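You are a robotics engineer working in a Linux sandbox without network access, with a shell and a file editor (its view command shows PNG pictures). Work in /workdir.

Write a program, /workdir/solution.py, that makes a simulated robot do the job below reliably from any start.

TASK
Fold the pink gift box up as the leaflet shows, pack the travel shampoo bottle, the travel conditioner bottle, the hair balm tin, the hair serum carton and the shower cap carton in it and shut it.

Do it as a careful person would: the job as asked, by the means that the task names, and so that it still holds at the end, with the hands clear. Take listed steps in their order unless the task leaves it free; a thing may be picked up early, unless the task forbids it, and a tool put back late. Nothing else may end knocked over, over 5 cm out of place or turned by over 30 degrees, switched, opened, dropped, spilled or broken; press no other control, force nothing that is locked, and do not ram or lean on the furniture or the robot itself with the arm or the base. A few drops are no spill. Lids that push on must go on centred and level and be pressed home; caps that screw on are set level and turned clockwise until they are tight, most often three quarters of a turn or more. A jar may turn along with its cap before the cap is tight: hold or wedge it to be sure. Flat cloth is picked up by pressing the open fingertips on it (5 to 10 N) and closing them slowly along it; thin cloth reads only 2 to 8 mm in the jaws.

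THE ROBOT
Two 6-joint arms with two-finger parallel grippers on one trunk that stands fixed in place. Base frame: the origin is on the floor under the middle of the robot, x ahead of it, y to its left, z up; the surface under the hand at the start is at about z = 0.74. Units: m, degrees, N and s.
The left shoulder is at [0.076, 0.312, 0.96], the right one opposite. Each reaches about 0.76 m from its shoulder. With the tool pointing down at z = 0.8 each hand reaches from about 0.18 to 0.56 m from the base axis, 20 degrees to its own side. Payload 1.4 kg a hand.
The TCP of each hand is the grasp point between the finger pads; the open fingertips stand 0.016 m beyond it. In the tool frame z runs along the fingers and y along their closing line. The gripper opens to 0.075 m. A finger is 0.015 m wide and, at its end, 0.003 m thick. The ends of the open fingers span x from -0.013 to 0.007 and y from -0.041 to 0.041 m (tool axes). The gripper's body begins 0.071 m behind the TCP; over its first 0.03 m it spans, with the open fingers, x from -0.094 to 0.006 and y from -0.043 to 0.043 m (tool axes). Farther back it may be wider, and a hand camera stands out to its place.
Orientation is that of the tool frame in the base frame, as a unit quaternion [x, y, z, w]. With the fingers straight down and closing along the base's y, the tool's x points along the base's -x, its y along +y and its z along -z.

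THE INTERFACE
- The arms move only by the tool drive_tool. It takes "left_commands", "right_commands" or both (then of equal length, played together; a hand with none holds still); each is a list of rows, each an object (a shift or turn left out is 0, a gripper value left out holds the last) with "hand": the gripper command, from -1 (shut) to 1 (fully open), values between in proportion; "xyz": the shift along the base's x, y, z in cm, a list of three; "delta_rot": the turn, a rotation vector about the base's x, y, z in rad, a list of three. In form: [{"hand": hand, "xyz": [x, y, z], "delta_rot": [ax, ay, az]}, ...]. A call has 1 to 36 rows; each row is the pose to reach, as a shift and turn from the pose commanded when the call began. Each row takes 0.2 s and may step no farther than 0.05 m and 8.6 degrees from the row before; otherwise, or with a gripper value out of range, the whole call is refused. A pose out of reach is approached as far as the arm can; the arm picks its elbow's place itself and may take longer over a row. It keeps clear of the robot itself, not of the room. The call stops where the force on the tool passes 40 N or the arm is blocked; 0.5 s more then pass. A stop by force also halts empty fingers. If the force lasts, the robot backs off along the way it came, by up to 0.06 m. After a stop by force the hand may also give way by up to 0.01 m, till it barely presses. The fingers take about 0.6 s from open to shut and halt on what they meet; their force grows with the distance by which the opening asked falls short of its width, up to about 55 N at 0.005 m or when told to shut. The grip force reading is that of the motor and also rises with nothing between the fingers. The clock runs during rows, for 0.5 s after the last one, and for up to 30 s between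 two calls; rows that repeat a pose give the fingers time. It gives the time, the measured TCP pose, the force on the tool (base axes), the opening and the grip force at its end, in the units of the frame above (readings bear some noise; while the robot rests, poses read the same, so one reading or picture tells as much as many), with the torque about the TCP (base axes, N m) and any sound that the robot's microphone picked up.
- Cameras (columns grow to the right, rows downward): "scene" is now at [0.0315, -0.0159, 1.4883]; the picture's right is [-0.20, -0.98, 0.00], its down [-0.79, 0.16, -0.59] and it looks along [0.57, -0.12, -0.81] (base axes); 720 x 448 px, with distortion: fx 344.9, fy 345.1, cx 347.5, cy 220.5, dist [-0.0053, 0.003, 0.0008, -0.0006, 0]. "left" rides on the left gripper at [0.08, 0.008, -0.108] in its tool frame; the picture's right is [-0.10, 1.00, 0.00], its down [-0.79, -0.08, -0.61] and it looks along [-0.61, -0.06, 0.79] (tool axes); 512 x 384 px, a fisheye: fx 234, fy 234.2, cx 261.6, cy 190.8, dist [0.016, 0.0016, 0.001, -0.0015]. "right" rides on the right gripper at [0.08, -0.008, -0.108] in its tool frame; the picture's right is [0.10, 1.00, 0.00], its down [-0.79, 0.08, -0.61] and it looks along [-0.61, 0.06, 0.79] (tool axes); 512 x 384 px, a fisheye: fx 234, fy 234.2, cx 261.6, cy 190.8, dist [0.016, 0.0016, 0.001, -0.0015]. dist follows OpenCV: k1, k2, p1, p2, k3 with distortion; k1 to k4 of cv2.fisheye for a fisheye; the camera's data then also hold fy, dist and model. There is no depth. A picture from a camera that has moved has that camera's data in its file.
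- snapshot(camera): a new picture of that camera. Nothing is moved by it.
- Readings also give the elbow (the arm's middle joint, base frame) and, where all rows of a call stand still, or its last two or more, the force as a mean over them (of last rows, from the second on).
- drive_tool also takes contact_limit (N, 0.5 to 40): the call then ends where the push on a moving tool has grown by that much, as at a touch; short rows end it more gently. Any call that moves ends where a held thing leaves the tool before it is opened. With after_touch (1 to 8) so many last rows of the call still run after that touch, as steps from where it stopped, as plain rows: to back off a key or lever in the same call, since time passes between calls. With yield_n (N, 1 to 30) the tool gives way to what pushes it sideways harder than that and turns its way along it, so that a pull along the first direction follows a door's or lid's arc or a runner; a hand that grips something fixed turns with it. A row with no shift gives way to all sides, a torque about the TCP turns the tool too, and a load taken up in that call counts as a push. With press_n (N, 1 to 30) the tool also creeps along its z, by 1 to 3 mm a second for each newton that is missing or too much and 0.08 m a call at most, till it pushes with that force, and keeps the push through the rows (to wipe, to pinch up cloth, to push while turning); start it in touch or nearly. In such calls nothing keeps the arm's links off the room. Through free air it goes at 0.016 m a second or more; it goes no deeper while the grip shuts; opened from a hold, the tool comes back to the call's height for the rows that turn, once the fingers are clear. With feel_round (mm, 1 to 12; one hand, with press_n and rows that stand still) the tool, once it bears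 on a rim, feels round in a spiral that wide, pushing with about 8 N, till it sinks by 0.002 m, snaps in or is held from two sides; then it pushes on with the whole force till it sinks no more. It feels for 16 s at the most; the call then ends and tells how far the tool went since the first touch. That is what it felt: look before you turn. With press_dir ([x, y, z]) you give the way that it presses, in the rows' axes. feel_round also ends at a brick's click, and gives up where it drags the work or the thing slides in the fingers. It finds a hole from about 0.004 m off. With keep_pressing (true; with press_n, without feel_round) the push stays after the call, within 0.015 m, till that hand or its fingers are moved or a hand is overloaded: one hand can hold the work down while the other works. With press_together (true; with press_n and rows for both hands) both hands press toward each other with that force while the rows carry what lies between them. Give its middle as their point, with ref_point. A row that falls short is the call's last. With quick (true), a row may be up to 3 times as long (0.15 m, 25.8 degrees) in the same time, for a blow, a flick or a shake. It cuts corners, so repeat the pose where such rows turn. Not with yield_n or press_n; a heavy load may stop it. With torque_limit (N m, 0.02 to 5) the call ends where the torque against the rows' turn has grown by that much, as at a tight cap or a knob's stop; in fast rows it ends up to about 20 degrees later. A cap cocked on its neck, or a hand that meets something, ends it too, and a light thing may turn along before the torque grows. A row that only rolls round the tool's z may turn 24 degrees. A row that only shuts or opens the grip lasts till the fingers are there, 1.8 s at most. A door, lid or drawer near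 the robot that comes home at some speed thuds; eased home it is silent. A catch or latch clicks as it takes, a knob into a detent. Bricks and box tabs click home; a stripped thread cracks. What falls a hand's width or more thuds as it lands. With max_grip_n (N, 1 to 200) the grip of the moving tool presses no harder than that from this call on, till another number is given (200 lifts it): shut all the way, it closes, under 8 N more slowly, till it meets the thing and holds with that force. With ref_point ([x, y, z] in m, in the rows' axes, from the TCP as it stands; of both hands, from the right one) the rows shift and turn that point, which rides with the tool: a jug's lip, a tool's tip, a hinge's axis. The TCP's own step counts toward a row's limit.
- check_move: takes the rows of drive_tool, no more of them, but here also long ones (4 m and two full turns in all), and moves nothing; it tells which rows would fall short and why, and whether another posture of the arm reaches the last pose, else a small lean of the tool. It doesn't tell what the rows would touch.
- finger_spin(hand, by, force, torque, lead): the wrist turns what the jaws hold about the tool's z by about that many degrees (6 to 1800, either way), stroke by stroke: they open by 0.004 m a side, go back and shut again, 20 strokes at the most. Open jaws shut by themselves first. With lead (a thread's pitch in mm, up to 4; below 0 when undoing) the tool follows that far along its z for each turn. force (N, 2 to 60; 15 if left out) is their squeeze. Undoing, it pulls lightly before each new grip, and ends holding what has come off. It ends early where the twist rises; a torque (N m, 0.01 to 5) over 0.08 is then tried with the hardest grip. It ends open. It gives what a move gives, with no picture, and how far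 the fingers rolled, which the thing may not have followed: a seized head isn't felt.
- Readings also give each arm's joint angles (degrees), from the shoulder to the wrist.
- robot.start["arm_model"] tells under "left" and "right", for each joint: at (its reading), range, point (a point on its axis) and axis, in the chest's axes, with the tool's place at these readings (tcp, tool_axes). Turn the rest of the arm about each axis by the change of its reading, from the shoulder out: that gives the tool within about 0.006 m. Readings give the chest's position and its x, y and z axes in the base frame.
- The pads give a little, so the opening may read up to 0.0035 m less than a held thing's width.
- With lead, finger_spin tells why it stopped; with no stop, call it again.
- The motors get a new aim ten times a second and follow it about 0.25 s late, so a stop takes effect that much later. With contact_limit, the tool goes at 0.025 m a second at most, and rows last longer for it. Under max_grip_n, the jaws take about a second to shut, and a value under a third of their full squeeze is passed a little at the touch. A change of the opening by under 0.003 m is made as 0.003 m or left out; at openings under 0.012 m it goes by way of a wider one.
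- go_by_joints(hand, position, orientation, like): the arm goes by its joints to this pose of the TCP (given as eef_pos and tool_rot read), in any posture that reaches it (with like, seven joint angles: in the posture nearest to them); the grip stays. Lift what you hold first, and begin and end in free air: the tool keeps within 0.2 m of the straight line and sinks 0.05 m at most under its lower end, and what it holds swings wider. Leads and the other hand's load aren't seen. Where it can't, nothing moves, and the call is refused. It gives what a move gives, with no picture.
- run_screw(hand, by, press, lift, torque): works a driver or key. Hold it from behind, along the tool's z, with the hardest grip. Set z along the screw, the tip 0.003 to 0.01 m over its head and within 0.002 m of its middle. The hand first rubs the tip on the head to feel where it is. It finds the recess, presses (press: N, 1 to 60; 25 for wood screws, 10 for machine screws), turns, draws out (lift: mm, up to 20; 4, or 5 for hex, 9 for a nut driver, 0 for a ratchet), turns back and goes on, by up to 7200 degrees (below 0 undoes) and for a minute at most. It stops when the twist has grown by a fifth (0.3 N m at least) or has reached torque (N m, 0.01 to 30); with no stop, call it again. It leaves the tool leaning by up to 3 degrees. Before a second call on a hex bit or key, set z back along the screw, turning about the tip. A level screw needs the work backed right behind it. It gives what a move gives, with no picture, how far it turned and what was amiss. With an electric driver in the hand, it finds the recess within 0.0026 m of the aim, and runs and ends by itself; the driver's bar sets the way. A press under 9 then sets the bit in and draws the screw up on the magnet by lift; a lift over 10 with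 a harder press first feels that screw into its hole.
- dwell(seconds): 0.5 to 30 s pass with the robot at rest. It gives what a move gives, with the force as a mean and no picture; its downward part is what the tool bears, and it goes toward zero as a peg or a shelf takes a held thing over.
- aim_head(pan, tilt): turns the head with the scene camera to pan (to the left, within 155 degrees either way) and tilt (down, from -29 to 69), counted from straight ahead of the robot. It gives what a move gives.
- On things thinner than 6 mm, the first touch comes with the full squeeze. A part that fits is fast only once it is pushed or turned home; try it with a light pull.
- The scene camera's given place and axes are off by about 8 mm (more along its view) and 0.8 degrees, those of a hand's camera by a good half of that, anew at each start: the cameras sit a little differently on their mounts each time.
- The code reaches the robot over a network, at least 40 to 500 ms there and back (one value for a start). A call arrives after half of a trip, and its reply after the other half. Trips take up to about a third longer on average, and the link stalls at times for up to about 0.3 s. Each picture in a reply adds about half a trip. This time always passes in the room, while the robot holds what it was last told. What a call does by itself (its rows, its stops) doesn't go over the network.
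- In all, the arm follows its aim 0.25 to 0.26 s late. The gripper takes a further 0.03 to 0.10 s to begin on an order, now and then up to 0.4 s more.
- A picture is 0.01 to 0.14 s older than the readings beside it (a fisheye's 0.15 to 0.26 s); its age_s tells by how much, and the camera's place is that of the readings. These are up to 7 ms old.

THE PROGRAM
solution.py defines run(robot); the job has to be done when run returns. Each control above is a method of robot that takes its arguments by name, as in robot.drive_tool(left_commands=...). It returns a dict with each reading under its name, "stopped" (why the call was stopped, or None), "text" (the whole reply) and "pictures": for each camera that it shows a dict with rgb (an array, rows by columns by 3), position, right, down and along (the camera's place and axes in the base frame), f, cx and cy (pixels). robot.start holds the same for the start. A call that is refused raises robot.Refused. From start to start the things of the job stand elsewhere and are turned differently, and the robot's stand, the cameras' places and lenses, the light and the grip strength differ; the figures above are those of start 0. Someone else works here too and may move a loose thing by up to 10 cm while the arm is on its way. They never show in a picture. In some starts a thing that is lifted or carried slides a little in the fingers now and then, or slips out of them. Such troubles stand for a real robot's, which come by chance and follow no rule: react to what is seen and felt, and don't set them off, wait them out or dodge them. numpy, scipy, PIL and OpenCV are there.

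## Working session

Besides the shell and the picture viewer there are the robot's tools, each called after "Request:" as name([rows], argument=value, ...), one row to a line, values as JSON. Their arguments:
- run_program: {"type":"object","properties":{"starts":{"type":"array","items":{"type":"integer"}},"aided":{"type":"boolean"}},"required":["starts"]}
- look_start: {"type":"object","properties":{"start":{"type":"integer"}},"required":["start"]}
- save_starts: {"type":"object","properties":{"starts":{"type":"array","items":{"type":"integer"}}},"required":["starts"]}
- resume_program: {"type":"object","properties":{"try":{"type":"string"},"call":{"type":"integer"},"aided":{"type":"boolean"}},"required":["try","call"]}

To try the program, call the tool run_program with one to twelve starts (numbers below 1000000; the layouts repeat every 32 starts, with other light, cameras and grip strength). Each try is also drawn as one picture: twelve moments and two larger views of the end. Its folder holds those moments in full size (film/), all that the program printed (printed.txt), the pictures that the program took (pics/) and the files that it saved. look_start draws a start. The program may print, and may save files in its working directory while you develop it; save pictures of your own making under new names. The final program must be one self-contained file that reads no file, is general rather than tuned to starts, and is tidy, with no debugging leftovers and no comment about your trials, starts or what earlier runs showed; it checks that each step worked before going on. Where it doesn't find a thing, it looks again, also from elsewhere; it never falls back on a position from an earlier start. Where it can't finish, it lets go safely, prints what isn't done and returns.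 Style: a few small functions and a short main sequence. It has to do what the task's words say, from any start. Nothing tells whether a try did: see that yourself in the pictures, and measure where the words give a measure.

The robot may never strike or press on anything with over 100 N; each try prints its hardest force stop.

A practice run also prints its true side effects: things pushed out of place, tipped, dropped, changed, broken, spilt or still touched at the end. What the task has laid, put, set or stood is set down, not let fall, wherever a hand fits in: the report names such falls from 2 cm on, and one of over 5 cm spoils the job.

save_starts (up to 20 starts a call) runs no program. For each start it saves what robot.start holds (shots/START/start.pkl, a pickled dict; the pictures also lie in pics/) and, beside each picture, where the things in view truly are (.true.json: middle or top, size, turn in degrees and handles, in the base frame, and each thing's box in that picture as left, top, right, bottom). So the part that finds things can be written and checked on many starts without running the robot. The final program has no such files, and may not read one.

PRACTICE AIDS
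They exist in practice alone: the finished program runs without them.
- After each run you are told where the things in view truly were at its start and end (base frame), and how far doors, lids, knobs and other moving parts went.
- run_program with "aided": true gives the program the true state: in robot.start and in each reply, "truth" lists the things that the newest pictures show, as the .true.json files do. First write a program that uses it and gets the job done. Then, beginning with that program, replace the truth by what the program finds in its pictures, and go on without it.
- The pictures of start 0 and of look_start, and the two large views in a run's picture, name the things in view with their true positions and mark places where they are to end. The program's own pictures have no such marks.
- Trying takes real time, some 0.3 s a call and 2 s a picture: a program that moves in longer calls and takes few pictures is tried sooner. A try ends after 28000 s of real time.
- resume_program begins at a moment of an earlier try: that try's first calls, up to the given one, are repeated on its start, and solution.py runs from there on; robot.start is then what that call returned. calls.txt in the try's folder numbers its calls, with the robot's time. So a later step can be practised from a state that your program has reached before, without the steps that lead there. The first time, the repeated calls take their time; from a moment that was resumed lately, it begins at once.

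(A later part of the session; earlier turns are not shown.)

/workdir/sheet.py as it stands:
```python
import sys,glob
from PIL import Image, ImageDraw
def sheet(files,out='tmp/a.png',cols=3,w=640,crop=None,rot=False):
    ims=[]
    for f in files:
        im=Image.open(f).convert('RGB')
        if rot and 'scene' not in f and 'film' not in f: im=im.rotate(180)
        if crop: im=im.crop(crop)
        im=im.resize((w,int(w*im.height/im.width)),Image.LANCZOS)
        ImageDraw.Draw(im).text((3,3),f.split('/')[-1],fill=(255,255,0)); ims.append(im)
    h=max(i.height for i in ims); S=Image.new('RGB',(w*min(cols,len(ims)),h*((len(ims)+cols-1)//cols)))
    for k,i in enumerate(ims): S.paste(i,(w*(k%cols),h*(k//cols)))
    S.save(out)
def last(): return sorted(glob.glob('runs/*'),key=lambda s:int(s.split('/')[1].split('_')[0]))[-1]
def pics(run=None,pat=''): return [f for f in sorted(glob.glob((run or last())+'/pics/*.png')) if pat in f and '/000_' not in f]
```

Request:
run_program(starts=[11,12,16,17,18,19], aided=true)

```text
start 11: the program ran to its end; ended at 688 s after 376 calls; force stops 0; side effects: none; picture: runs/070_start11/film.png
truly, at the start (base frame, m): pink gift box middle [0.382, -0.1, 0.741], turned 149.0 degrees; travel shampoo bottle middle [0.544, 0.126, 0.75], turned 162.0 degrees; pink gift box inside top [0.381, -0.101, 0.743], turned 149.0 degrees; travel conditioner bottle middle [0.294, 0.149, 0.75], turned 92.0 degrees; hair balm tin middle [0.658, 0.285, 0.75], turned 15.0 degrees; hair serum carton middle [0.477, 0.277, 0.75], turned -10.0 degrees; shower cap carton middle [0.67, 0.173, 0.749], turned -123.0 degrees; pink gift box right side middle [0.282, -0.041, 0.741], turned to 0.0 degrees (shut 90.0, open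 0.0); pink gift box right back ear middle [0.226, -0.136, 0.741], turned to 0.0 degrees (shut 90.0, open 0.0); pink gift box right front ear middle [0.339, 0.056, 0.741], turned to -0.0 degrees (shut 90.0, open 0.0); pink gift box back wall middle [0.325, -0.196, 0.741], turned to -0.0 degrees (shut 90.0, open 0.0); pink gift box front wall middle [0.439, -0.004, 0.741], turned to -0.0 degrees (shut 90.0, open 0.0); pink gift box wall top middle [0.453, 0.02, 0.741], turned to -0.0 degrees (shut 90.0, open 0.0); pink gift box inner wall middle [0.467, 0.044, 0.741], turned to 0.0 degrees (shut 90.0, open 0.0); pink gift box right lid wing middle [0.179, -0.236, 0.741], turned to 0.0 degrees (shut 90.0, open 0.0); pink gift box left side middle [0.482, -0.159, 0.741], turned to 0.0 degrees (shut 90.0, open 0.0)
truly, at the end (base frame, m): pink gift box middle [0.494, 0.0, 0.741], turned 154.0 degrees; travel shampoo bottle middle [0.316, 0.282, 0.75], turned 88.0 degrees; pink gift box inside top [0.493, -0.002, 0.743], turned 154.0 degrees; travel conditioner bottle middle [0.37, 0.191, 0.75], turned 89.0 degrees; hair balm tin middle [0.658, 0.285, 0.75], turned 15.0 degrees; hair serum carton middle [0.477, 0.277, 0.75], turned -10.0 degrees; shower cap carton middle [0.67, 0.173, 0.749], turned -123.0 degrees; blue switch cap middle [0.42, -0.6, 0.747], turned -90.0 degrees; red switch cap middle [0.45, -0.535, 0.747], turned -90.0 degrees; pink gift box lid flap middle [0.364, -0.271, 0.795], turned to 64.7 degrees (shut 90.0, open 0.0); hairdryer fan motor middle [0.525, -0.615, 0.772], turned -90.0 degrees; copper heater coil middle [0.575, -0.535, 0.774], turned -90.0 degrees; teal hairdryer housing middle [0.424, -0.761, 0.767], turned -86.0 degrees; pink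 gift box lid middle [0.401, -0.195, 0.76], turned to 6.5 degrees (shut 90.0, open 0.0); pink gift box left lid wing middle [0.479, -0.231, 0.78], turned to 93.4 degrees (shut 90.0, open 0.0); pink gift box right lid wing middle [0.319, -0.155, 0.779], turned to 79.6 degrees (shut 90.0, open 0.0)
truly, parts that move: pink gift box right side turns from 90 (shut) to 0 (open) degrees: 0 at the start, -0.1 to 143.9 on the way, 89.5 at the end; pink gift box right back ear turns from 90 (shut) to 0 (open) degrees: 0 at the start, -21.2 to 166.1 on the way, 93 at the end; pink gift box right front ear turns from 90 (shut) to 0 (open) degrees: -0 at the start, -21.2 to 163 on the way, 89.6 at the end; pink gift box back wall turns from 90 (shut) to 0 (open) degrees: -0 at the start, -0.1 to 40.1 on the way, 4.3 at the end; pink gift box front wall turns from 90 (shut) to 0 (open) degrees: -0 at the start, -0.1 to 91.3 on the way, 89.5 at the end; pink gift box wall top turns from 90 (shut) to 0 (open) degrees: -0 at the start, -0 to 97 on the way, 80.4 at the end; pink gift box inner wall turns from 90 (shut) to 0 (open) degrees: 0 at the start, 0 to 109.4 on the way, 98.7 at the end; pink gift box right lid wing turns from 90 (shut) to 0 (open) degrees: 0 at the start, 0 to 142.3 on the way, 79.6 at the end
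Stopped: four tries to crease the near wing failed. Not done: crease the near wing, set the box down, pack the items, shut the lid

start 12: the program ran to its end; ended at 836 s after 429 calls; force stops 3, the hardest at 40 N; side effects: none; picture: runs/070_start12/film.png
truly, at the start (base frame, m): pink gift box middle [0.487, -0.28, 0.741], turned -177.0 degrees; travel shampoo bottle middle [0.405, -0.04, 0.75], turned -32.0 degrees; pink gift box inside top [0.487, -0.281, 0.743], turned -177.0 degrees; travel conditioner bottle middle [0.386, 0.117, 0.75], turned -26.0 degrees; hair balm tin middle [0.481, 0.189, 0.75], turned 82.0 degrees; hair serum carton middle [0.669, -0.019, 0.75], turned 142.0 degrees; shower cap carton middle [0.508, 0.02, 0.749], turned 129.0 degrees; pink gift box right front ear middle [0.364, -0.174, 0.741], turned to -0.0 degrees (shut 90.0, open 0.0); pink gift box right side middle [0.371, -0.287, 0.741], turned to 0.0 degrees (shut 90.0, open 0.0); pink gift box inner wall middle [0.477, -0.113, 0.741], turned to -0.0 degrees (shut 90.0, open 0.0); pink gift box front wall middle [0.48, -0.169, 0.741], turned to -0.0 degrees (shut 90.0, open 0.0); pink gift box wall top middle [0.479, -0.141, 0.741], turned to -0.0 degrees (shut 90.0, open 0.0); pink gift box right back ear middle [0.378, -0.397, 0.741], turned to 0.0 degrees (shut 90.0, open 0.0); pink gift box back wall middle [0.494, -0.391, 0.741], turned to -0.0 degrees (shut 90.0, open 0.0); pink gift box left front ear middle [0.596, -0.16, 0.741], turned to -0.0 degrees (shut 90.0, open 0.0); pink gift box left side middle [0.603, -0.273, 0.741], turned to 0.0 degrees (shut 90.0, open 0.0)
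truly, at the end (base frame, m): pink gift box middle [0.407, 0.001, 0.741], turned 176.0 degrees; travel shampoo bottle middle [0.435, -0.051, 0.753], turned -4.0 degrees; pink gift box inside top [0.406, 0.0, 0.743], turned 176.0 degrees; travel conditioner bottle middle [0.44, -0.004, 0.753], turned -3.0 degrees; hair balm tin middle [0.354, -0.025, 0.753], turned 93.0 degrees; hair serum carton middle [0.447, 0.043, 0.753], turned 176.0 degrees; shower cap carton middle [0.365, 0.045, 0.752], turned 175.0 degrees; red switch cap middle [0.45, -0.685, 0.747], turned -90.0 degrees; blue switch cap middle [0.42, -0.75, 0.747], turned -90.0 degrees; copper heater coil middle [0.575, -0.685, 0.774], turned -90.0 degrees; hairdryer fan motor middle [0.525, -0.765, 0.772], turned -90.0 degrees
truly, parts that move: pink gift box right front ear turns from 90 (shut) to 0 (open) degrees: -0 at the start, -22.9 to 163.9 on the way, 89.6 at the end; pink gift box right side turns from 90 (shut) to 0 (open) degrees: 0 at the start, -0.1 to 144.6 on the way, 89.6 at the end; pink gift box inner wall turns from 90 (shut) to 0 (open) degrees: -0 at the start, -0 to 109.3 on the way, 98.1 at the end; pink gift box front wall turns from 90 (shut) to 0 (open) degrees: -0 at the start, -0 to 91.1 on the way, 89.5 at the end; pink gift box wall top turns from 90 (shut) to 0 (open) degrees: -0 at the start, -0.2 to 96.3 on the way, 81 at the end; pink gift box right back ear turns from 90 (shut) to 0 (open) degrees: 0 at the start, -22.9 to 165.9 on the way, 90.9 at the end; pink gift box back wall turns from 90 (shut) to 0 (open) degrees: -0 at the start, -0.1 to 90.2 on the way, 87.6 at the end; pink gift box left front ear turns from 90 (shut) to 0 (open) degrees: -0 at the start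, -10.2 to 169.3 on the way, 89.6 at the end

start 16: the program ran to its end; ended at 507 s after 309 calls; force stops 0; side effects: none; picture: runs/070_start16/film.png
truly, at the start (base frame, m): pink gift box middle [0.504, -0.108, 0.741], turned 160.0 degrees; travel shampoo bottle middle [0.458, 0.319, 0.75], turned 10.0 degrees; pink gift box inside top [0.503, -0.109, 0.743], turned 160.0 degrees; travel conditioner bottle middle [0.701, 0.22, 0.75], turned -111.0 degrees; hair balm tin middle [0.391, 0.143, 0.75], turned -99.0 degrees; hair serum carton middle [0.622, 0.255, 0.75], turned -64.0 degrees; shower cap carton middle [0.594, 0.388, 0.749], turned 41.0 degrees; pink gift box right side middle [0.395, -0.068, 0.741], turned to 0.0 degrees (shut 90.0, open 0.0); pink gift box right back ear middle [0.357, -0.172, 0.741], turned to 0.0 degrees (shut 90.0, open 0.0); pink gift box right front ear middle [0.433, 0.037, 0.741], turned to -0.0 degrees (shut 90.0, open 0.0); pink gift box right lid wing middle [0.329, -0.279, 0.741], turned to 0.0 degrees (shut 90.0, open 0.0); pink gift box back wall middle [0.466, -0.212, 0.741], turned to -0.0 degrees (shut 90.0, open 0.0); pink gift box front wall middle [0.542, -0.003, 0.741], turned to -0.0 degrees (shut 90.0, open 0.0); pink gift box wall top middle [0.551, 0.023, 0.741], turned to -0.0 degrees (shut 90.0, open 0.0); pink gift box inner wall middle [0.561, 0.049, 0.741], turned to 0.0 degrees (shut 90.0, open 0.0); pink gift box lid middle [0.43, -0.312, 0.741], turned to 0.0 degrees (shut 90.0, open 0.0)
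truly, at the end (base frame, m): pink gift box middle [0.396, -0.113, 0.741], turned 176.0 degrees; travel shampoo bottle middle [0.458, 0.319, 0.75], turned 10.0 degrees; pink gift box inside top [0.396, -0.115, 0.743], turned 176.0 degrees; travel conditioner bottle middle [0.701, 0.22, 0.75], turned -111.0 degrees; hair balm tin middle [0.305, 0.174, 0.75], turned -162.0 degrees; hair serum carton middle [0.622, 0.255, 0.75], turned -64.0 degrees; shower cap carton middle [0.594, 0.388, 0.749], turned 41.0 degrees; pink gift box lid flap middle [0.372, -0.431, 0.742], turned to 0.3 degrees (shut 90.0, open 0.0); pink gift box right lid wing middle [0.274, -0.325, 0.742], turned to 1.4 degrees (shut 90.0, open 0.0); pink gift box lid middle [0.38, -0.33, 0.742], turned to -0.0 degrees (shut 90.0, open 0.0); blue switch cap middle [0.47, -0.55, 0.747], turned -90.0 degrees; red switch cap middle [0.5, -0.485, 0.747], turned -90.0 degrees; pink gift box right back ear middle [0.292, -0.216, 0.766], turned to -3.9 degrees (shut 90.0, open 0.0); pink gift box left lid wing middle [0.485, -0.341, 0.742], turned to 0.4 degrees (shut 90.0, open 0.0); teal hairdryer housing middle [0.474, -0.711, 0.767], turned -86.0 degrees; pink gift box back wall middle [0.388, -0.224, 0.742], turned to 0.0 degrees (shut 90.0, open 0.0)
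truly, parts that move: pink gift box right side turns from 90 (shut) to 0 (open) degrees: 0 at the start, -0.1 to 142.6 on the way, 83 at the end; pink gift box right back ear turns from 90 (shut) to 0 (open) degrees: 0 at the start, -17.6 to 0.2 on the way, -3.9 at the end; pink gift box right front ear turns from 90 (shut) to 0 (open) degrees: -0 at the start, -17.6 to 163.2 on the way, 90.8 at the end; pink gift box right lid wing turns from 90 (shut) to 0 (open) degrees: 0 at the start, 0 to 1.4 on the way, 1.4 at the end; pink gift box back wall turns from 90 (shut) to 0 (open) degrees: -0 at the start, -0.3 to 11 on the way, 0 at the end; pink gift box front wall turns from 90 (shut) to 0 (open) degrees: -0 at the start, -0.1 to 91 on the way, 14.1 at the end; pink gift box wall top turns from 90 (shut) to 0 (open) degrees: -0 at the start, -0 to 90.5 on the way, 28.8 at the end; pink gift box inner wall turns from 90 (shut) to 0 (open) degrees: 0 at the start, 0 to 121.2 on the way, 67.7 at the end
Stopped: four tries to fold the front wall failed. Not done: fold the front wall, fold the near back ear, fold the far back ear, raise the back wall, fold the far wing, fold the near wing, fold the flap, crease the far wing, crease the near wing, set the box down, pack the items, shut the lid

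start 17: the program ran to its end; ended at 792 s after 441 calls; force stops 0; side effects: none; picture: runs/070_start17/film.png
truly, at the start (base frame, m): pink gift box middle [0.484, -0.224, 0.741], turned 172.0 degrees; travel shampoo bottle middle [0.48, 0.018, 0.75], turned -31.0 degrees; pink gift box inside top [0.484, -0.225, 0.743], turned 172.0 degrees; travel conditioner bottle middle [0.528, 0.264, 0.75], turned -114.0 degrees; hair balm tin middle [0.515, 0.145, 0.75], turned 138.0 degrees; hair serum carton middle [0.632, 0.093, 0.75], turned 8.0 degrees; shower cap carton middle [0.257, 0.07, 0.749], turned -82.0 degrees; pink gift box right front ear middle [0.384, -0.097, 0.741], turned to -0.0 degrees (shut 90.0, open 0.0); pink gift box right side middle [0.369, -0.208, 0.741], turned to 0.0 degrees (shut 90.0, open 0.0); pink gift box front wall middle [0.499, -0.113, 0.741], turned to -0.0 degrees (shut 90.0, open 0.0); pink gift box wall top middle [0.503, -0.086, 0.741], turned to -0.0 degrees (shut 90.0, open 0.0); pink gift box inner wall middle [0.506, -0.059, 0.741], turned to 0.0 degrees (shut 90.0, open 0.0); pink gift box right back ear middle [0.354, -0.318, 0.741], turned to 0.0 degrees (shut 90.0, open 0.0); pink gift box back wall middle [0.469, -0.334, 0.741], turned to -0.0 degrees (shut 90.0, open 0.0); pink gift box left front ear middle [0.614, -0.128, 0.741], turned to -0.0 degrees (shut 90.0, open 0.0); pink gift box left side middle [0.599, -0.239, 0.741], turned to 0.0 degrees (shut 90.0, open 0.0)
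truly, at the end (base frame, m): pink gift box middle [0.387, 0.008, 0.741], turned 176.0 degrees; pink gift box inside top [0.387, 0.007, 0.743], turned 176.0 degrees; travel conditioner bottle middle [0.42, 0.001, 0.753], turned 176.0 degrees; red switch cap middle [0.45, -0.635, 0.747], turned -90.0 degrees; blue switch cap middle [0.42, -0.7, 0.747], turned -90.0 degrees; copper heater coil middle [0.575, -0.635, 0.774], turned -90.0 degrees; hairdryer fan motor middle [0.525, -0.715, 0.772], turned -90.0 degrees
truly, parts that move: pink gift box right front ear turns from 90 (shut) to 0 (open) degrees: -0 at the start, -18 to 164.3 on the way, 89.6 at the end; pink gift box right side turns from 90 (shut) to 0 (open) degrees: 0 at the start, -0.1 to 142.7 on the way, 89.8 at the end; pink gift box front wall turns from 90 (shut) to 0 (open) degrees: -0 at the start, -0 to 91.1 on the way, 89.5 at the end; pink gift box wall top turns from 90 (shut) to 0 (open) degrees: -0 at the start, -0.2 to 97.9 on the way, 79.8 at the end; pink gift box inner wall turns from 90 (shut) to 0 (open) degrees: 0 at the start, 0 to 108.2 on the way, 99.2 at the end; pink gift box right back ear turns from 90 (shut) to 0 (open) degrees: 0 at the start, -17.9 to 167.8 on the way, 89.5 at the end; pink gift box back wall turns from 90 (shut) to 0 (open) degrees: -0 at the start, -0.1 to 90.5 on the way, 87.6 at the end; pink gift box left front ear turns from 90 (shut) to 0 (open) degrees: -0 at the start, -9.4 to 166.2 on the way, 89.6 at the end

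start 18: the program ran to its end; ended at 735 s after 423 calls; force stops 1, the hardest at 40 N; side effects: none; picture: runs/070_start18/film.png
truly, at the start (base frame, m): pink gift box middle [0.5, -0.284, 0.741], turned -164.0 degrees; travel shampoo bottle middle [0.322, -0.051, 0.75], turned 116.0 degrees; pink gift box inside top [0.501, -0.285, 0.743], turned -164.0 degrees; travel conditioner bottle middle [0.611, 0.124, 0.75], turned 144.0 degrees; hair balm tin middle [0.478, 0.197, 0.75], turned 111.0 degrees; hair serum carton middle [0.585, 0.035, 0.75], turned 2.0 degrees; shower cap carton middle [0.387, 0.123, 0.749], turned -111.0 degrees; pink gift box right front ear middle [0.357, -0.209, 0.741], turned to -0.0 degrees (shut 90.0, open 0.0); pink gift box inner wall middle [0.453, -0.124, 0.741], turned to -0.0 degrees (shut 90.0, open 0.0); pink gift box wall top middle [0.461, -0.15, 0.741], turned to -0.0 degrees (shut 90.0, open 0.0); pink gift box front wall middle [0.469, -0.177, 0.741], turned to -0.0 degrees (shut 90.0, open 0.0); pink gift box right side middle [0.389, -0.317, 0.741], turned to 0.0 degrees (shut 90.0, open 0.0); pink gift box left front ear middle [0.58, -0.143, 0.741], turned to -0.0 degrees (shut 90.0, open 0.0); pink gift box right back ear middle [0.421, -0.423, 0.741], turned to 0.0 degrees (shut 90.0, open 0.0); pink gift box back wall middle [0.532, -0.391, 0.741], turned to -0.0 degrees (shut 90.0, open 0.0); pink gift box left side middle [0.612, -0.251, 0.741], turned to 0.0 degrees (shut 90.0, open 0.0)
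truly, at the end (base frame, m): pink gift box middle [0.482, -0.013, 0.741], turned 153.0 degrees; travel shampoo bottle middle [0.387, 0.182, 0.75], turned 89.0 degrees; pink gift box inside top [0.481, -0.015, 0.743], turned 153.0 degrees; travel conditioner bottle middle [0.611, 0.124, 0.75], turned 144.0 degrees; hair balm tin middle [0.478, 0.197, 0.75], turned 111.0 degrees; hair serum carton middle [0.31, 0.259, 0.75], turned -90.0 degrees; shower cap carton middle [0.31, 0.166, 0.749], turned -90.0 degrees; pink gift box lid flap middle [0.343, -0.282, 0.789], turned to 64.5 degrees (shut 90.0, open 0.0); red switch cap middle [0.45, -0.685, 0.747], turned -90.0 degrees; blue switch cap middle [0.42, -0.75, 0.747], turned -90.0 degrees; pink gift box left lid wing middle [0.458, -0.245, 0.776], turned to 96.3 degrees (shut 90.0, open 0.0); pink gift box lid middle [0.383, -0.205, 0.757], turned to 5.2 degrees (shut 90.0, open 0.0); pink gift box right lid wing middle [0.303, -0.164, 0.776], turned to 80.8 degrees (shut 90.0, open 0.0); copper heater coil middle [0.575, -0.685, 0.774], turned -90.0 degrees; hairdryer fan motor middle [0.525, -0.765, 0.772], turned -90.0 degrees
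truly, parts that move: pink gift box right front ear turns from 90 (shut) to 0 (open) degrees: -0 at the start, -20.4 to 161.8 on the way, 89.6 at the end; pink gift box inner wall turns from 90 (shut) to 0 (open) degrees: -0 at the start, -0 to 109.7 on the way, 99.1 at the end; pink gift box wall top turns from 90 (shut) to 0 (open) degrees: -0 at the start, -0.2 to 94.7 on the way, 80 at the end; pink gift box front wall turns from 90 (shut) to 0 (open) degrees: -0 at the start, -0 to 90.9 on the way, 89.5 at the end; pink gift box right side turns from 90 (shut) to 0 (open) degrees: 0 at the start, -0.1 to 143.6 on the way, 89.5 at the end; pink gift box left front ear turns from 90 (shut) to 0 (open) degrees: -0 at the start, -8.4 to 168 on the way, 89.6 at the end; pink gift box right back ear turns from 90 (shut) to 0 (open) degrees: 0 at the start, -20.3 to 170.7 on the way, 94.3 at the end; pink gift box back wall turns from 90 (shut) to 0 (open) degrees: -0 at the start, -0.1 to 79.8 on the way, 3.7 at the end
Stopped: four tries to crease the near wing failed. Not done: crease the near wing, set the box down, pack the items, shut the lid

start 19: the program ran to its end; ended at 1159 s after 624 calls; force stops 1, the hardest at 40 N; side effects: none; picture: runs/070_start19/film.png
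truly, at the start (base frame, m): pink gift box middle [0.49, -0.18, 0.741], turned 164.0 degrees; travel shampoo bottle middle [0.31, 0.213, 0.75], turned -133.0 degrees; pink gift box inside top [0.49, -0.182, 0.743], turned 164.0 degrees; travel conditioner bottle middle [0.501, 0.088, 0.75], turned -84.0 degrees; hair balm tin middle [0.451, 0.305, 0.75], turned 131.0 degrees; hair serum carton middle [0.384, 0.073, 0.75], turned -89.0 degrees; shower cap carton middle [0.616, 0.204, 0.749], turned 163.0 degrees; pink gift box right side middle [0.379, -0.148, 0.741], turned to 0.0 degrees (shut 90.0, open 0.0); pink gift box right front ear middle [0.41, -0.04, 0.741], turned to -0.0 degrees (shut 90.0, open 0.0); pink gift box right back ear middle [0.348, -0.254, 0.741], turned to 0.0 degrees (shut 90.0, open 0.0); pink gift box front wall middle [0.521, -0.073, 0.741], turned to -0.0 degrees (shut 90.0, open 0.0); pink gift box wall top middle [0.529, -0.046, 0.741], turned to -0.0 degrees (shut 90.0, open 0.0); pink gift box inner wall middle [0.536, -0.02, 0.741], turned to -0.0 degrees (shut 90.0, open 0.0); pink gift box back wall middle [0.46, -0.287, 0.741], turned to -0.0 degrees (shut 90.0, open 0.0); pink gift box right lid wing middle [0.328, -0.363, 0.741], turned to 0.0 degrees (shut 90.0, open 0.0); pink gift box left side middle [0.602, -0.212, 0.741], turned to 0.0 degrees (shut 90.0, open 0.0)
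truly, at the end (base frame, m): pink gift box middle [0.412, -0.007, 0.741], turned 176.0 degrees; travel shampoo bottle middle [0.44, -0.068, 0.753], turned -180.0 degrees; pink gift box inside top [0.412, -0.009, 0.743], turned 176.0 degrees; travel conditioner bottle middle [0.44, -0.02, 0.753], turned -5.0 degrees; hair balm tin middle [0.362, -0.037, 0.753], turned 122.0 degrees; hair serum carton middle [0.45, 0.032, 0.753], turned -5.0 degrees; shower cap carton middle [0.367, 0.03, 0.752], turned 175.0 degrees; pink gift box lid flap middle [0.392, -0.296, 0.82], turned to 65.4 degrees (shut 90.0, open 0.0); red switch cap middle [0.45, -0.635, 0.747], turned -90.0 degrees; blue switch cap middle [0.42, -0.7, 0.747], turned -90.0 degrees; pink gift box right lid wing middle [0.311, -0.209, 0.79], turned to 91.0 degrees (shut 90.0, open 0.0); pink gift box lid middle [0.398, -0.219, 0.771], turned to 19.4 degrees (shut 90.0, open 0.0); copper heater coil middle [0.575, -0.635, 0.774], turned -90.0 degrees; hairdryer fan motor middle [0.525, -0.715, 0.772], turned -90.0 degrees; pink gift box left lid wing middle [0.485, -0.221, 0.79], turned to 90.2 degrees (shut 90.0, open 0.0); teal hairdryer housing middle [0.424, -0.861, 0.767], turned -86.0 degrees
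truly, parts that move: pink gift box right side turns from 90 (shut) to 0 (open) degrees: 0 at the start, -0.1 to 142.8 on the way, 89.5 at the end; pink gift box right front ear turns from 90 (shut) to 0 (open) degrees: -0 at the start, -18 to 160.6 on the way, 89.6 at the end; pink gift box right back ear turns from 90 (shut) to 0 (open) degrees: 0 at the start, -18 to 170.5 on the way, 93.3 at the end; pink gift box front wall turns from 90 (shut) to 0 (open) degrees: -0 at the start, -0.1 to 90.9 on the way, 89.6 at the end; pink gift box wall top turns from 90 (shut) to 0 (open) degrees: -0 at the start, -0.2 to 97.8 on the way, 77.7 at the end; pink gift box inner wall turns from 90 (shut) to 0 (open) degrees: -0 at the start, -0 to 108.4 on the way, 101.3 at the end; pink gift box back wall turns from 90 (shut) to 0 (open) degrees: -0 at the start, -2.2 to 16.4 on the way, 1.3 at the end; pink gift box right lid wing turns from 90 (shut) to 0 (open) degrees: 0 at the start, 0 to 160.5 on the way, 91 at the end
Stopped: four tries to shut the lid failed. Not done: shut the lid
```

```bash
cd /workdir; ./sm 070; python3 - <<'EOF'
import sys; sys.path.insert(0,'/workdir')
from sheet import *
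import glob
print(sorted(glob.glob('runs/070_start12/film/*')))
fs=[sorted(glob.glob(f'runs/070_start{s}/pics/*scene.png'))[-1] for s in (12,17,19)]
sheet(fs,cols=3,w=480,crop=(240,90,500,330))
EOF
```

```text
070_start11 |0|1|2|3|4 FAIL LS16|4 LS82|5 RS84|6 LF97|7 RF92|8 FW90 WT82 IW97|9 RB94|10 LB89|11 BW26 LID27|12 LW65|13 RW66|14 LID6 FL65|15 LW94|16 FAIL RW76|16 FAIL|16 FAIL|16 FAIL end robot 687s real 1335s
070_start12 |0|1|2|3|4 S FAIL LS16|4 LS83|5 RS84|6 LF94|7 RF93|8 FW90 WT83 IW96|9 RB93|10 LB88|11 S BW30 LID22|12 S LW65|13 RW65|14 LID6 FL65|15 LW97|16 RW96|17|18 BW2|19 BW88 LID94 FL86 end robot 836s real 1510s
070_start16 |0|1|2|3|4 FAIL LS13|4 LS79|5 RS83 LS89|6 LF93|7 LS79 RF92|8 FAIL FW78 WT52|8 FAIL|8 FAIL LS92 LF108 WT12 IW107|8 s s FAIL LS79 LF90 FW14 WT29 IW68 end robot 507s real 1009s
070_start17 |0|1|2|3|4 FAIL LS15|4 LS82|5 RS83|6 LF93|7 RF93|8 s FW90 WT80 IW99|9 RB92|10 o o o LB88|11 BW34 LID18|12 LW65|13 RW65|14 LID5 FL65|15 LW97|16 RW92|17 BW2|18|19 BW88 LID94 FL85 end robot 792s real 1586s
070_start18 |0|1|2|3|4 FAIL LS15|4 LS82|5 RS83|6 LF94|7 RF91|8 s FAIL FW58 WT55 IW43|8 FW90 WT82 IW97|9 RB95|10 o LB88|11 BW35 LID20|12 LW65|13 RW65|14 LID6 FL65|15 LW96|16 FAIL RW80|16 FAIL BW4|16 FAIL|16 S FAIL end robot 735s real 1448s
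070_start19 |0|1|2|3|4 FAIL LS15|4 LS82|5 RS83|6 LF95|7 RF90|8 FW90 WT81 IW98|9 RB94|10 o o o LB79|11 FAIL LID55|11|12 LW64|13 RW65|14 LID7 FL65|15 LW97|16 RW91|17|18 s FAIL S|18|19 o FAIL|19 o FAIL|19 o FAIL|19 o FAIL end robot 1157s real 2076s
['runs/070_start12/film/00_0s.png', 'runs/070_start12/film/01_61s.png', 'runs/070_start12/film/02_157s.png', 'runs/070_start12/film/03_269s.png', 'runs/070_start12/film/04_390s.png', 'runs/070_start12/film/05_477s.png', 'runs/070_start12/film/06_567s.png', 'runs/070_start12/film/07_653s.png', 'runs/070_start12/film/08_705s.png', 'runs/070_start12/film/09_744s.png', 'runs/070_start12/film/10_781s.png', 'runs/070_start12/film/11_836s.png']
```

View /workdir/tmp/a.png

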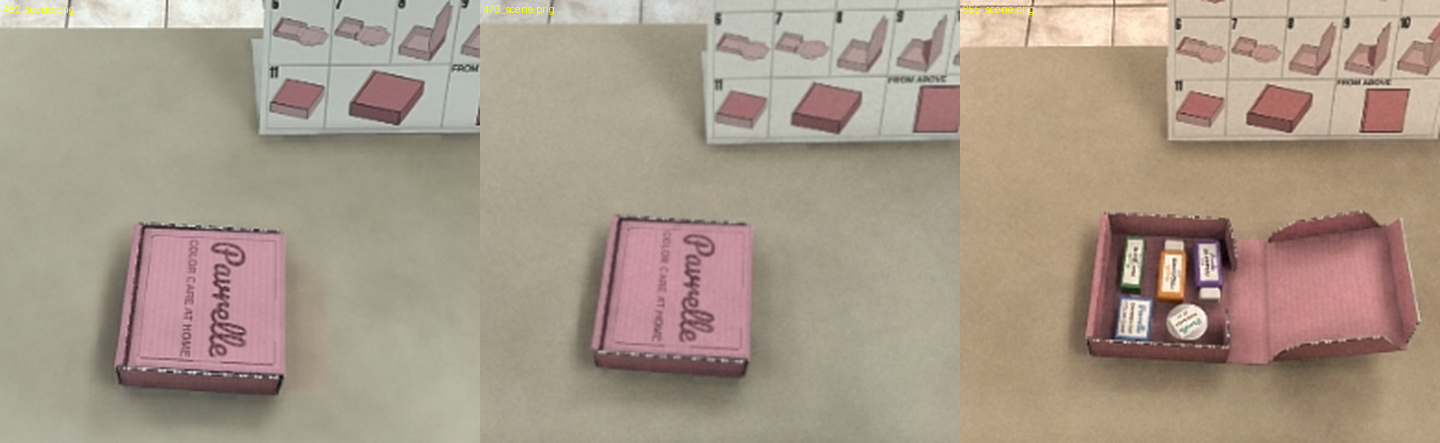

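```bash
cd /workdir && cp solution.py old/solution_070.py; ./lg 070 17 4 | head -36; ./lg 070 11 4 | head -12;  ./lg 069 17 4 | head -14
```

```text
== 4 fold the far side call 139 robot 279s
 = locate err[12 -4 0] 
143 fold_f1233 l[-2 2 -1]F[1 0 -22]o0
144 lever_1203 r[-2 -2 1]F[0 1 -4]o60
145 lever_1204 l[0 2 -1]F[4 -1 -23]o0 r[-5 2 1]F[-5 3 -4]o60
146 lever_1205 l[-1 2 -1]F[3 -1 -25]o0 r[-3 3 -1]F[-5 2 -3]o60 | box[-38 6 66 0 43] RS42 LS6 BW12 LID5 RW4
147 lever_1207 l[0 2 -1]F[4 0 -22]o0 r[-5 3 1]F[-5 3 -1]o60 | box[-14 4 21 0 12] RS12 LS2 BW2 LID2
148 lever_1209 l[-2 2 -1]F[0 1 -22]o0 r[4 0 0]F[-2 -1 0]o60 | box[-13 4 16 0 9] RS9
149 fold_f1237 r[1 1 3]F[0 0 0]o75 | box[-13 4 10 0 6] RS6
150 fold_f1238 l[0 2 -1]F[4 0 -22]o0 r[-7 4 1]F[-7 1 0]o75
151 raise_1167 l[0 2 -1]F[4 -1 -23]o0 r[-4 5 5]F[-8 3 -7]o75 | box[-12 4 1 0 0] LS33 RS-0 BW0 RW1
152 raise_1172 l[0 2 -1]F[3 -1 -23]o0 r[4 5 3]F[-7 3 -1]o75
153 raise_1172 l[0 2 -1]F[4 -2 -23]o0 r[11 5 6]F[-8 3 -2]o68 | box[-13 4 6 0 3] LS36 RS3
154 raise_1175 l[-3 2 -1]F[1 1 -22]o0 r[0 0 2]F[0 0 -1]o75 | box[-13 4 3 0 1] LS15 RS1
== -> False LS15
155 stand_1131 l[1 -1 2]F[0 0 0]o0 r[0 0 0]F[0 0 1]o75
156 stand_1131 l[1 2 -3]F[1 -2 0]o0 r[-2 -1 -3]F[-1 -1 1]o75 | RS8
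157 stand_1131 l[0 -1 -1]F[-2 2 0]o0 r[-1 0 -3]F[0 0 0]o75
 = locate err[13 -4 -1] 
== 4 fold the far side call 160 robot 320s
 = locate err[12 -5 -1] 
164 fold_f1233 l[-2 0 -1]F[1 0 -22]o0 | box[-13 5 6 1 3] RS3
165 fold_f1237 r[2 1 3]F[-2 1 0]o75
166 fold_f1238 l[1 1 -1]F[4 -1 -24]o0 r[-12 5 3]F[-6 1 -1]o75 | LS20
167 raise_1167 l[2 0 -1]F[4 -1 -23]o0 r[-9 6 5]F[-9 2 -7]o75 | box[-13 5 1 1 0] RS-0 LS46
168 raise_1172 l[1 0 -1]F[4 -2 -22]o0 r[-3 6 1]F[-7 3 -2]o75 | LS50
169 raise_1172 l[2 0 -1]F[3 -1 -23]o0 r[-3 6 2]F[-6 2 -2]o68 | LS65
170 raise_1172 l[1 1 -1]F[3 -1 -23]o0 r[-12 6 3]F[-2 2 -2]o60 | LS90
171 raise_1172 l[1 0 -1]F[3 -1 -24]o0 r[1 6 3]F[-2 1 -1]o51
172 raise_1183 l[1 0 -1]F[3 -1 -24]o0 r[4 7 2]F[-1 0 -1]o51
173 raise_1183 l[1 0 -1]F[3 -1 -24]o0 r[-5 7 1]F[-5 0 -2]o51 | LS129
174 raise_1183 l[1 0 -1]F[2 -1 -24]o0 r[-1 6 4]F[-5 1 -8]o51 | LS137 LB-4 LF-4
175 raise_1183 l[1 0 -1]F[3 -1 -22]o0 r[-2 6 3]F[-5 1 -9]o51 | LS139 LB-7 LF-6
176 raise_1183 l[1 0 -1]F[3 0 -23]o0 r[-4 6 2]F[-6 1 -10]o51 | LB-10 LF-9
177 raise_1187 l[0 1 -1]F[1 0 -23]o0 r[-1 1 -3]F[0 -1 0]o51 | LS82 LB-1 LF-1
178 fold_f1241 l[-1 1 -3]F[0 0 1]o0 | RS7
== 4 fold the far side call 104 robot 208s
 = locate err[-3 -4 1] 
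108 fold_f1233 l[-3 1 -1]F[0 0 -22]o0
109 lever_1203 r[-1 -3 1]F[2 2 -6]o60
110 lever_1204 l[1 3 -1]F[4 -1 -22]o0 r[-5 1 2]F[-8 3 -3]o60
111 lever_1205 l[0 2 0]F[3 -2 -22]o0 r[-1 1 -3]F[-7 2 -4]o60 | box[-22 6 64 0 42] RS42 LS6 BW13
112 lever_1207 l[1 3 -1]F[4 -2 -23]o0 r[-5 1 3]F[-7 3 -2]o60 | box[1 5 20 -1 12] RS12 LS2 BW2 FW2
113 lever_1209 l[-2 2 -1]F[1 0 -22]o0 r[1 0 -1]F[3 1 0]o60 | box[2 4 16 -1 9] RS9
114 fold_f1237 r[0 1 3]F[0 0 -1]o75 | box[3 4 10 -1 5] RS5
115 fold_f1238 l[0 3 -1]F[4 -2 -22]o0 r[-7 4 1]F[-4 3 -1]o75
116 raise_1167 l[1 3 -1]F[3 -1 -21]o0 r[-4 5 5]F[-8 4 -7]o75 | box[3 4 1 -1 0] RS-0 LS33 BW0
117 raise_1172 l[1 3 -1]F[3 -1 -23]o0 r[3 5 3]F[-7 3 -2]o75
== 4 fold the far side call 138 robot 307s
 = locate err[12 -5 0] 
142 fold_f1225 l[-2 2 -1]F[0 -1 -21]o0
143 lever_1195 r[-2 0 1]F[3 1 -3]o60
144 lever_1196 l[1 2 -2]F[4 0 -25]o0 r[-6 3 1]F[-5 3 -3]o61
145 lever_1197 l[0 3 -1]F[3 0 -23]o0 r[-4 4 -1]F[-6 2 -3]o60 | box[-37 6 65 0 43] RS42 LS6 BW13 LID6 RW4
146 lever_1199 l[1 3 -1]F[4 -1 -21]o0 r[-6 3 2]F[-6 3 -2]o61 | box[-14 5 20 0 12] RS12 LS2 BW2 FW2 LID2
147 lever_1201 l[-1 3 -2]F[0 1 -22]o0 r[2 0 0]F[-2 -1 0]o60 | box[-14 5 16 0 9] RS9
148 fold_f1229 r[0 0 3]F[3 1 0]o75 | box[-13 5 10 0 5] RS5
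149 fold_f1230 l[1 3 -2]F[4 -2 -22]o0 r[-8 4 1]F[-4 2 -1]o75
150 raise_1159 l[1 3 -2]F[4 0 -23]o0 r[-4 5 5]F[-10 3 -6]o75 | box[-12 5 1 0 0] LS33 RS-0 BW0 RW1
151 raise_1164 l[1 3 -2]F[5 0 -24]o0 r[3 5 3]F[-9 2 0]o75
152 raise_1164 l[1 3 -2]F[4 -1 -23]o0 r[11 5 6]F[-8 2 -2]o68 | box[-13 5 6 0 3] LS38 RS3
153 raise_1164 l[1 3 -2]F[4 -1 -23]o0 r[-11 9 7]F[-3 1 -3]o60 | box[-13 5 2 0 0] RS-0 LS88
```

```bash
cd /workdir && ./lg 070 16 4 | tail -18; ./lg 070 16 7 9 | head -48
```

```text
 = locate err[1 -4 0] 
111 fold_f1233 l[-2 0 -3]F[-1 0 -21]o0 | box[-2 5 7 0 3] RS3
112 fold_f1237 r[0 0 3]F[0 0 0]o75
113 fold_f1238 l[0 0 -3]F[2 0 -22]o0 r[-11 4 2]F[-7 1 0]o75 | LS17
114 raise_1167 l[0 1 -3]F[2 -1 -21]o0 r[-9 5 4]F[-8 4 -7]o74 | box[-2 5 1 0 0] RS-0 LS44
115 raise_1172 l[0 1 -3]F[3 -1 -20]o0 r[-3 5 1]F[-8 2 0]o75 | LS48
116 raise_1172 l[0 1 -3]F[3 -1 -20]o0 r[-3 5 2]F[-5 2 -3]o67 | LS64
117 raise_1172 l[0 1 -3]F[2 1 -21]o0 r[-11 6 2]F[-2 2 -1]o60 | LS89
118 raise_1172 l[-1 0 -3]F[2 -1 -21]o0 r[1 6 2]F[-5 0 -1]o51
119 raise_1183 l[-1 0 -3]F[2 -1 -21]o0 r[4 6 2]F[-4 0 -3]o51 | LS92
120 raise_1183 l[-1 0 -3]F[2 -1 -22]o0 r[6 7 2]F[-5 1 -4]o51 | LS101
121 raise_1183 l[-1 0 -3]F[1 -1 -21]o0 r[5 7 0]F[-6 0 -5]o51 | LS127
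122 raise_1183 l[0 1 -3]F[4 -1 -21]o0 r[-1 6 -3]F[-7 0 -7]o52 | LS136 LB-3 LF-2
123 raise_1183 l[-1 0 -3]F[2 -1 -22]o0 r[1 6 -2]F[-6 0 -8]o51
124 raise_1187 l[-3 0 -3]F[-1 1 -22]o0 r[-2 0 -4]F[0 1 1]o51 | box[-2 4 3 0 1] LS79
125 fold_f1241 l[-1 2 -3]F[0 -2 0]o0 | RS7
 = locate err[1 -4 0] LS85/79
== -> True RS7 LS79
== 7 fold the near front ear call 159 robot 294s
160 releas1071 r[-2 -2 2]F[-2 1 -2]o2 | box[-2 4 2 0 1]
161 set_gr641 r[0 -1 2]F[0 0 0]o35 | LS79
162 releas1073 r[0 -2 -1]F[1 0 0]o35
 = locate err[0 -4 1] 
165 take:1093 r[-1 -2 2]F[3 1 -4]o38 | box[0 4 1 -1 0]
166 set_gr641 r[1 -1 2]F[2 0 -5]o2 | RS90
167 take:1095 r[0 -2 1]F[1 -1 -18]o2
 = locate err[1 -4 1] 
170 sweep_1274 l[1 0 1]F[1 0 0]o0
171 sweep_1275 l[-5 -3 4]F[0 -2 0]o0 | RF142
172 sweep_1277 l[-8 -2 1]F[-1 0 1]o0 | RF163
173 sweep_1277 l[-6 -1 0]F[0 0 1]o0 | RF161
174 sweep_1277 l[-3 -1 0]F[-1 0 0]o0 | RF157
175 sweep_1280 l[-1 0 -3]F[1 1 0]o0 | RF92
 = locate err[0 -4 1] RF90/92
== -> True RS90 LS79 RF92 LF93 RB-4
== 8 fold the front wall call 176 robot 321s
177 lift_f1315 l[1 0 3]F[0 -1 -1]o0 r[1 -1 2]F[0 0 -2]o2 | box[0 3 15 -1 7] BW3 LID4 LB-1
178 lift_f1317 l[3 -7 4]F[2 -1 -1]o0 | box[0 0 14 -1 6]
179 lift_f1318 l[2 -9 3]F[0 -2 1]o0 r[-1 -3 1]F[1 4 -19]o2 | box[0 0 3 -1 1] IW5 WT6 FW11 BW0 LID-0
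180 lift_f1319 l[1 -4 0]F[0 -2 -1]o0 | box[0 0 1 -1 0] IW8 WT9 FW54 LS76
181 lift_f1322 l[0 -5 -1]F[1 -2 1]o0 | FW80
182 lift_f1322 l[0 3 2]F[1 -4 -4]o40 | IW12 WT14 FW91 RF96
183 lift_f1322 l[0 2 3]F[0 0 -5]o60 | WT43 RF102 LF100
184 lift_f1322 l[0 -1 4]F[0 -1 -6]o60 | WT71 LF109 LS85
185 roll_f1329 l[0 -5 13]F[1 -3 -11]o44 | WT87 RF95 LS92
186 roll_f1329 l[0 -12 23]a4F[-1 -3 -15]o35 | IW14 RF92
187 roll_f1329 l[1 -12 27]a4F[-2 -3 -16]o32 | IW18
188 seat_f1334 l[3 -14 38]a4F[1 -1 -12]o0 | WT79 IW8 LF107 LS87
189 seat_f1339 l[2 3 6]F[1 -3 -2]o0 | WT57 FW75 LF94 LS79
190 set_gr641 l[3 4 6]F[0 -1 -2]o30 | FW90 LF101
191 seat_f1341 l[0 7 -2]F[-3 0 -1]o30 | WT52 FW78 LF94
== -> False RS90 LS79 RF92 LF94 RB-4 FW78 WT52 IW8
192 releas1071 r[0 -3 2]F[0 2 -4]o2
193 set_gr641 r[-10 -5 2]F[2 1 -6]o35 | box[2 -1 1 -1 0] WT55 RS83
194 releas1073 r[-2 0 -1]F[0 0 0]o35
195 stand_1131 l[1 3 2]F[-2 0 0]o30 r[0 0 0]F[0 -1 1]o35 | box[3 -6 1 -1 0] FW71
196 stand_1131 l[0 3 -4]F[2 -1 0]o30 r[-2 -2 -1]F[1 0 0]o35 | box[1 -15 1 -1 0] WT46 FW51
197 stand_1131 l[-1 -1 -1]F[-1 2 0]o30 r[-1 -1 -1]F[1 0 0]o35
 = locate err[-1 -3 1] 
== 8 fold the front wall call 200 robot 355s
201 travel668 r[0 0 0]F[2 0 -1]o38 | box[1 3 1 -1 0]
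 = locate err[-1 -3 1] 
203 take:1093 r[1 -1 2]F[1 0 -5]o38
204 set_gr641 r[5 1 2]F[-1 0 -4]o2 | box[5 4 2 -1 0] RS89
205 take:1095 r[4 0 1]F[1 2 -21]o2
 = locate err[-1 -2 1] 
```

```bash
cd /workdir && ./lg 070 18 8 | sed -n 7,22p; ./lg 070 17 8 | sed -n 7,32p; grep -h "roll_front_wall:1329" runs/070*/log.txt | sed -E 's/.*1329 +//' | awk 'NR%3==1' | cut -c1-100
```

```text
207 lift_f1322 l[1 3 3]F[0 -4 -4]o40 | IW12 WT15 FW91 RF95
208 lift_f1322 l[2 1 6]F[1 -3 -6]o60 | WT41 IW14 LF98 RF100
209 lift_f1322 l[2 -3 2]F[0 0 -5]o60 | WT74 LF105 RF99 LS86
210 roll_f1329 l[2 -7 11]F[2 -1 -8]o44 | WT87 LS92
211 roll_f1329 l[2 -11 23]a4F[0 1 -1]o35 | WT84 IW27 LF100 RF91 STOP stopped in row 2 (left hand): the held thing left the tool; the commanded pose i
212 roll_f1329 l[2 -10 17]F[3 -3 -13]o34 r[2 -1 1]F[0 2 -24]o2 | IW31
213 settle648 l[2 -10 17]F[0 -2 -10]o34
214 roll_f1329 l[2 -8 7]F[0 -3 -7]o27 | IW52 WT95 LF92
215 seat_f1334 l[3 -10 10]F[1 -5 -2]o16 | WT85 IW79 FW89 LF90 LS89
216 seat_f1339 l[3 -8 1]F[-3 1 0]o16 | WT84 IW82
217 set_gr641 l[3 -10 4]F[-2 1 -2]o30 | WT81 IW64
218 seat_f1341 l[0 1 -1]F[-3 2 0]o30 | IW43 WT55 FW58 LS82
== -> False RS89 LS82 RF90 LF89 RB-7 FW58 WT55 IW43
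219 settle648 r[3 -1 2]F[-1 3 -20]o2
220 releas1071 r[5 -1 3]F[2 3 -7]o2
221 set_gr641 r[-7 -2 3]F[2 1 -8]o35 | box[7 -13 1 -1 0] RS84
232 lift_f1322 l[-2 4 2]F[-1 -2 -4]o40 | IW12 WT16 FW91 RF99 LS80
233 lift_f1322 l[-1 2 2]F[2 -3 -7]o60 | WT46 IW15 RF104 LF98
234 lift_f1322 l[-1 0 0]F[1 -1 -6]o60 | WT79 RF98 LS88
235 roll_f1329 l[-1 -4 12]F[1 -3 -12]o44 | WT86 IW18 RF101 LS90
236 roll_f1329 l[-2 -10 -3]F[1 0 -4]o34 | IW45 WT98 RF92 LF92
237 roll_f1329 l[-9 2 -13]F[-3 4 0]o27 | box[-11 0 4 0 0] IW59 STOP stopped in row 1 (left hand): the held thing left the tool; the commanded pose i
238 roll_f1329 l[-1 -9 -8]F[0 -1 -6]o27 r[-2 -3 1]F[0 5 -26]o2 | box[-14 -1 1 0 0]
239 settle648 l[-1 -8 -8]F[0 -1 -5]o27
240 seat_f1334 l[-1 -6 -3]F[3 -2 3]o8 | box[-13 0 3 0 1] IW108 WT72 RF90 LF90
241 seat_f1337 l[-2 -2 -5]F[-2 1 -16]o8 | box[-13 1 1 0 0]
242 seat_f1338 l[-1 -2 -7]F[1 0 -16]o9 | IW100 WT80 heard: click, click
243 seat_f1339 l[0 -2 2]F[0 1 0]o9
244 set_gr641 l[0 -2 2]F[0 0 0]o30
245 seat_f1341 l[0 0 -6]F[-3 2 1]o30
== -> True RS90 LS89 RF90 LF90 RB-5 FW90 WT80 IW99
l[0 1 19]a2F[2 -4 -12]o44 | WT70 LF100 RF101 LS86
l[1 -3 5]a1F[2 -2 -8]o44 | WT93 IW26 LF94 RF94 LS90
l[0 -5 13]a2F[1 -3 -11]o44 | WT87 RF95 LS92
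l[3 -19 37]a5F[2 -2 -17]o44 | WT61 RF92 LS82
l[3 5 14]a1F[1 -3 -11]o47 | IW103 WT5 FW65 LF97
l[0 -2 0]a1F[0 0 -4]o44 | WT42 IW90 FW88 LF89 LS84
l[-2 -7 -14]a2F[0 -1 -3]o27 | IW102 RF90
l[-9 2 -13]a3F[-3 4 0]o27 | box[-11 0 4 0 0] IW59 STOP stopped in row 1 (left hand): the held thing 
l[2 -11 23]a4F[0 1 -1]o35 | WT84 IW27 LF100 RF91 STOP stopped in row 2 (left hand): the held thing l
l[1 2 -12]a1F[-2 0 -2]o44 | FW88 IW66 WT80 LF89 LS88
l[0 -7 -1]a1F[2 -1 -6]o44 | WT97 IW24 LF93 RF92 LS90
```

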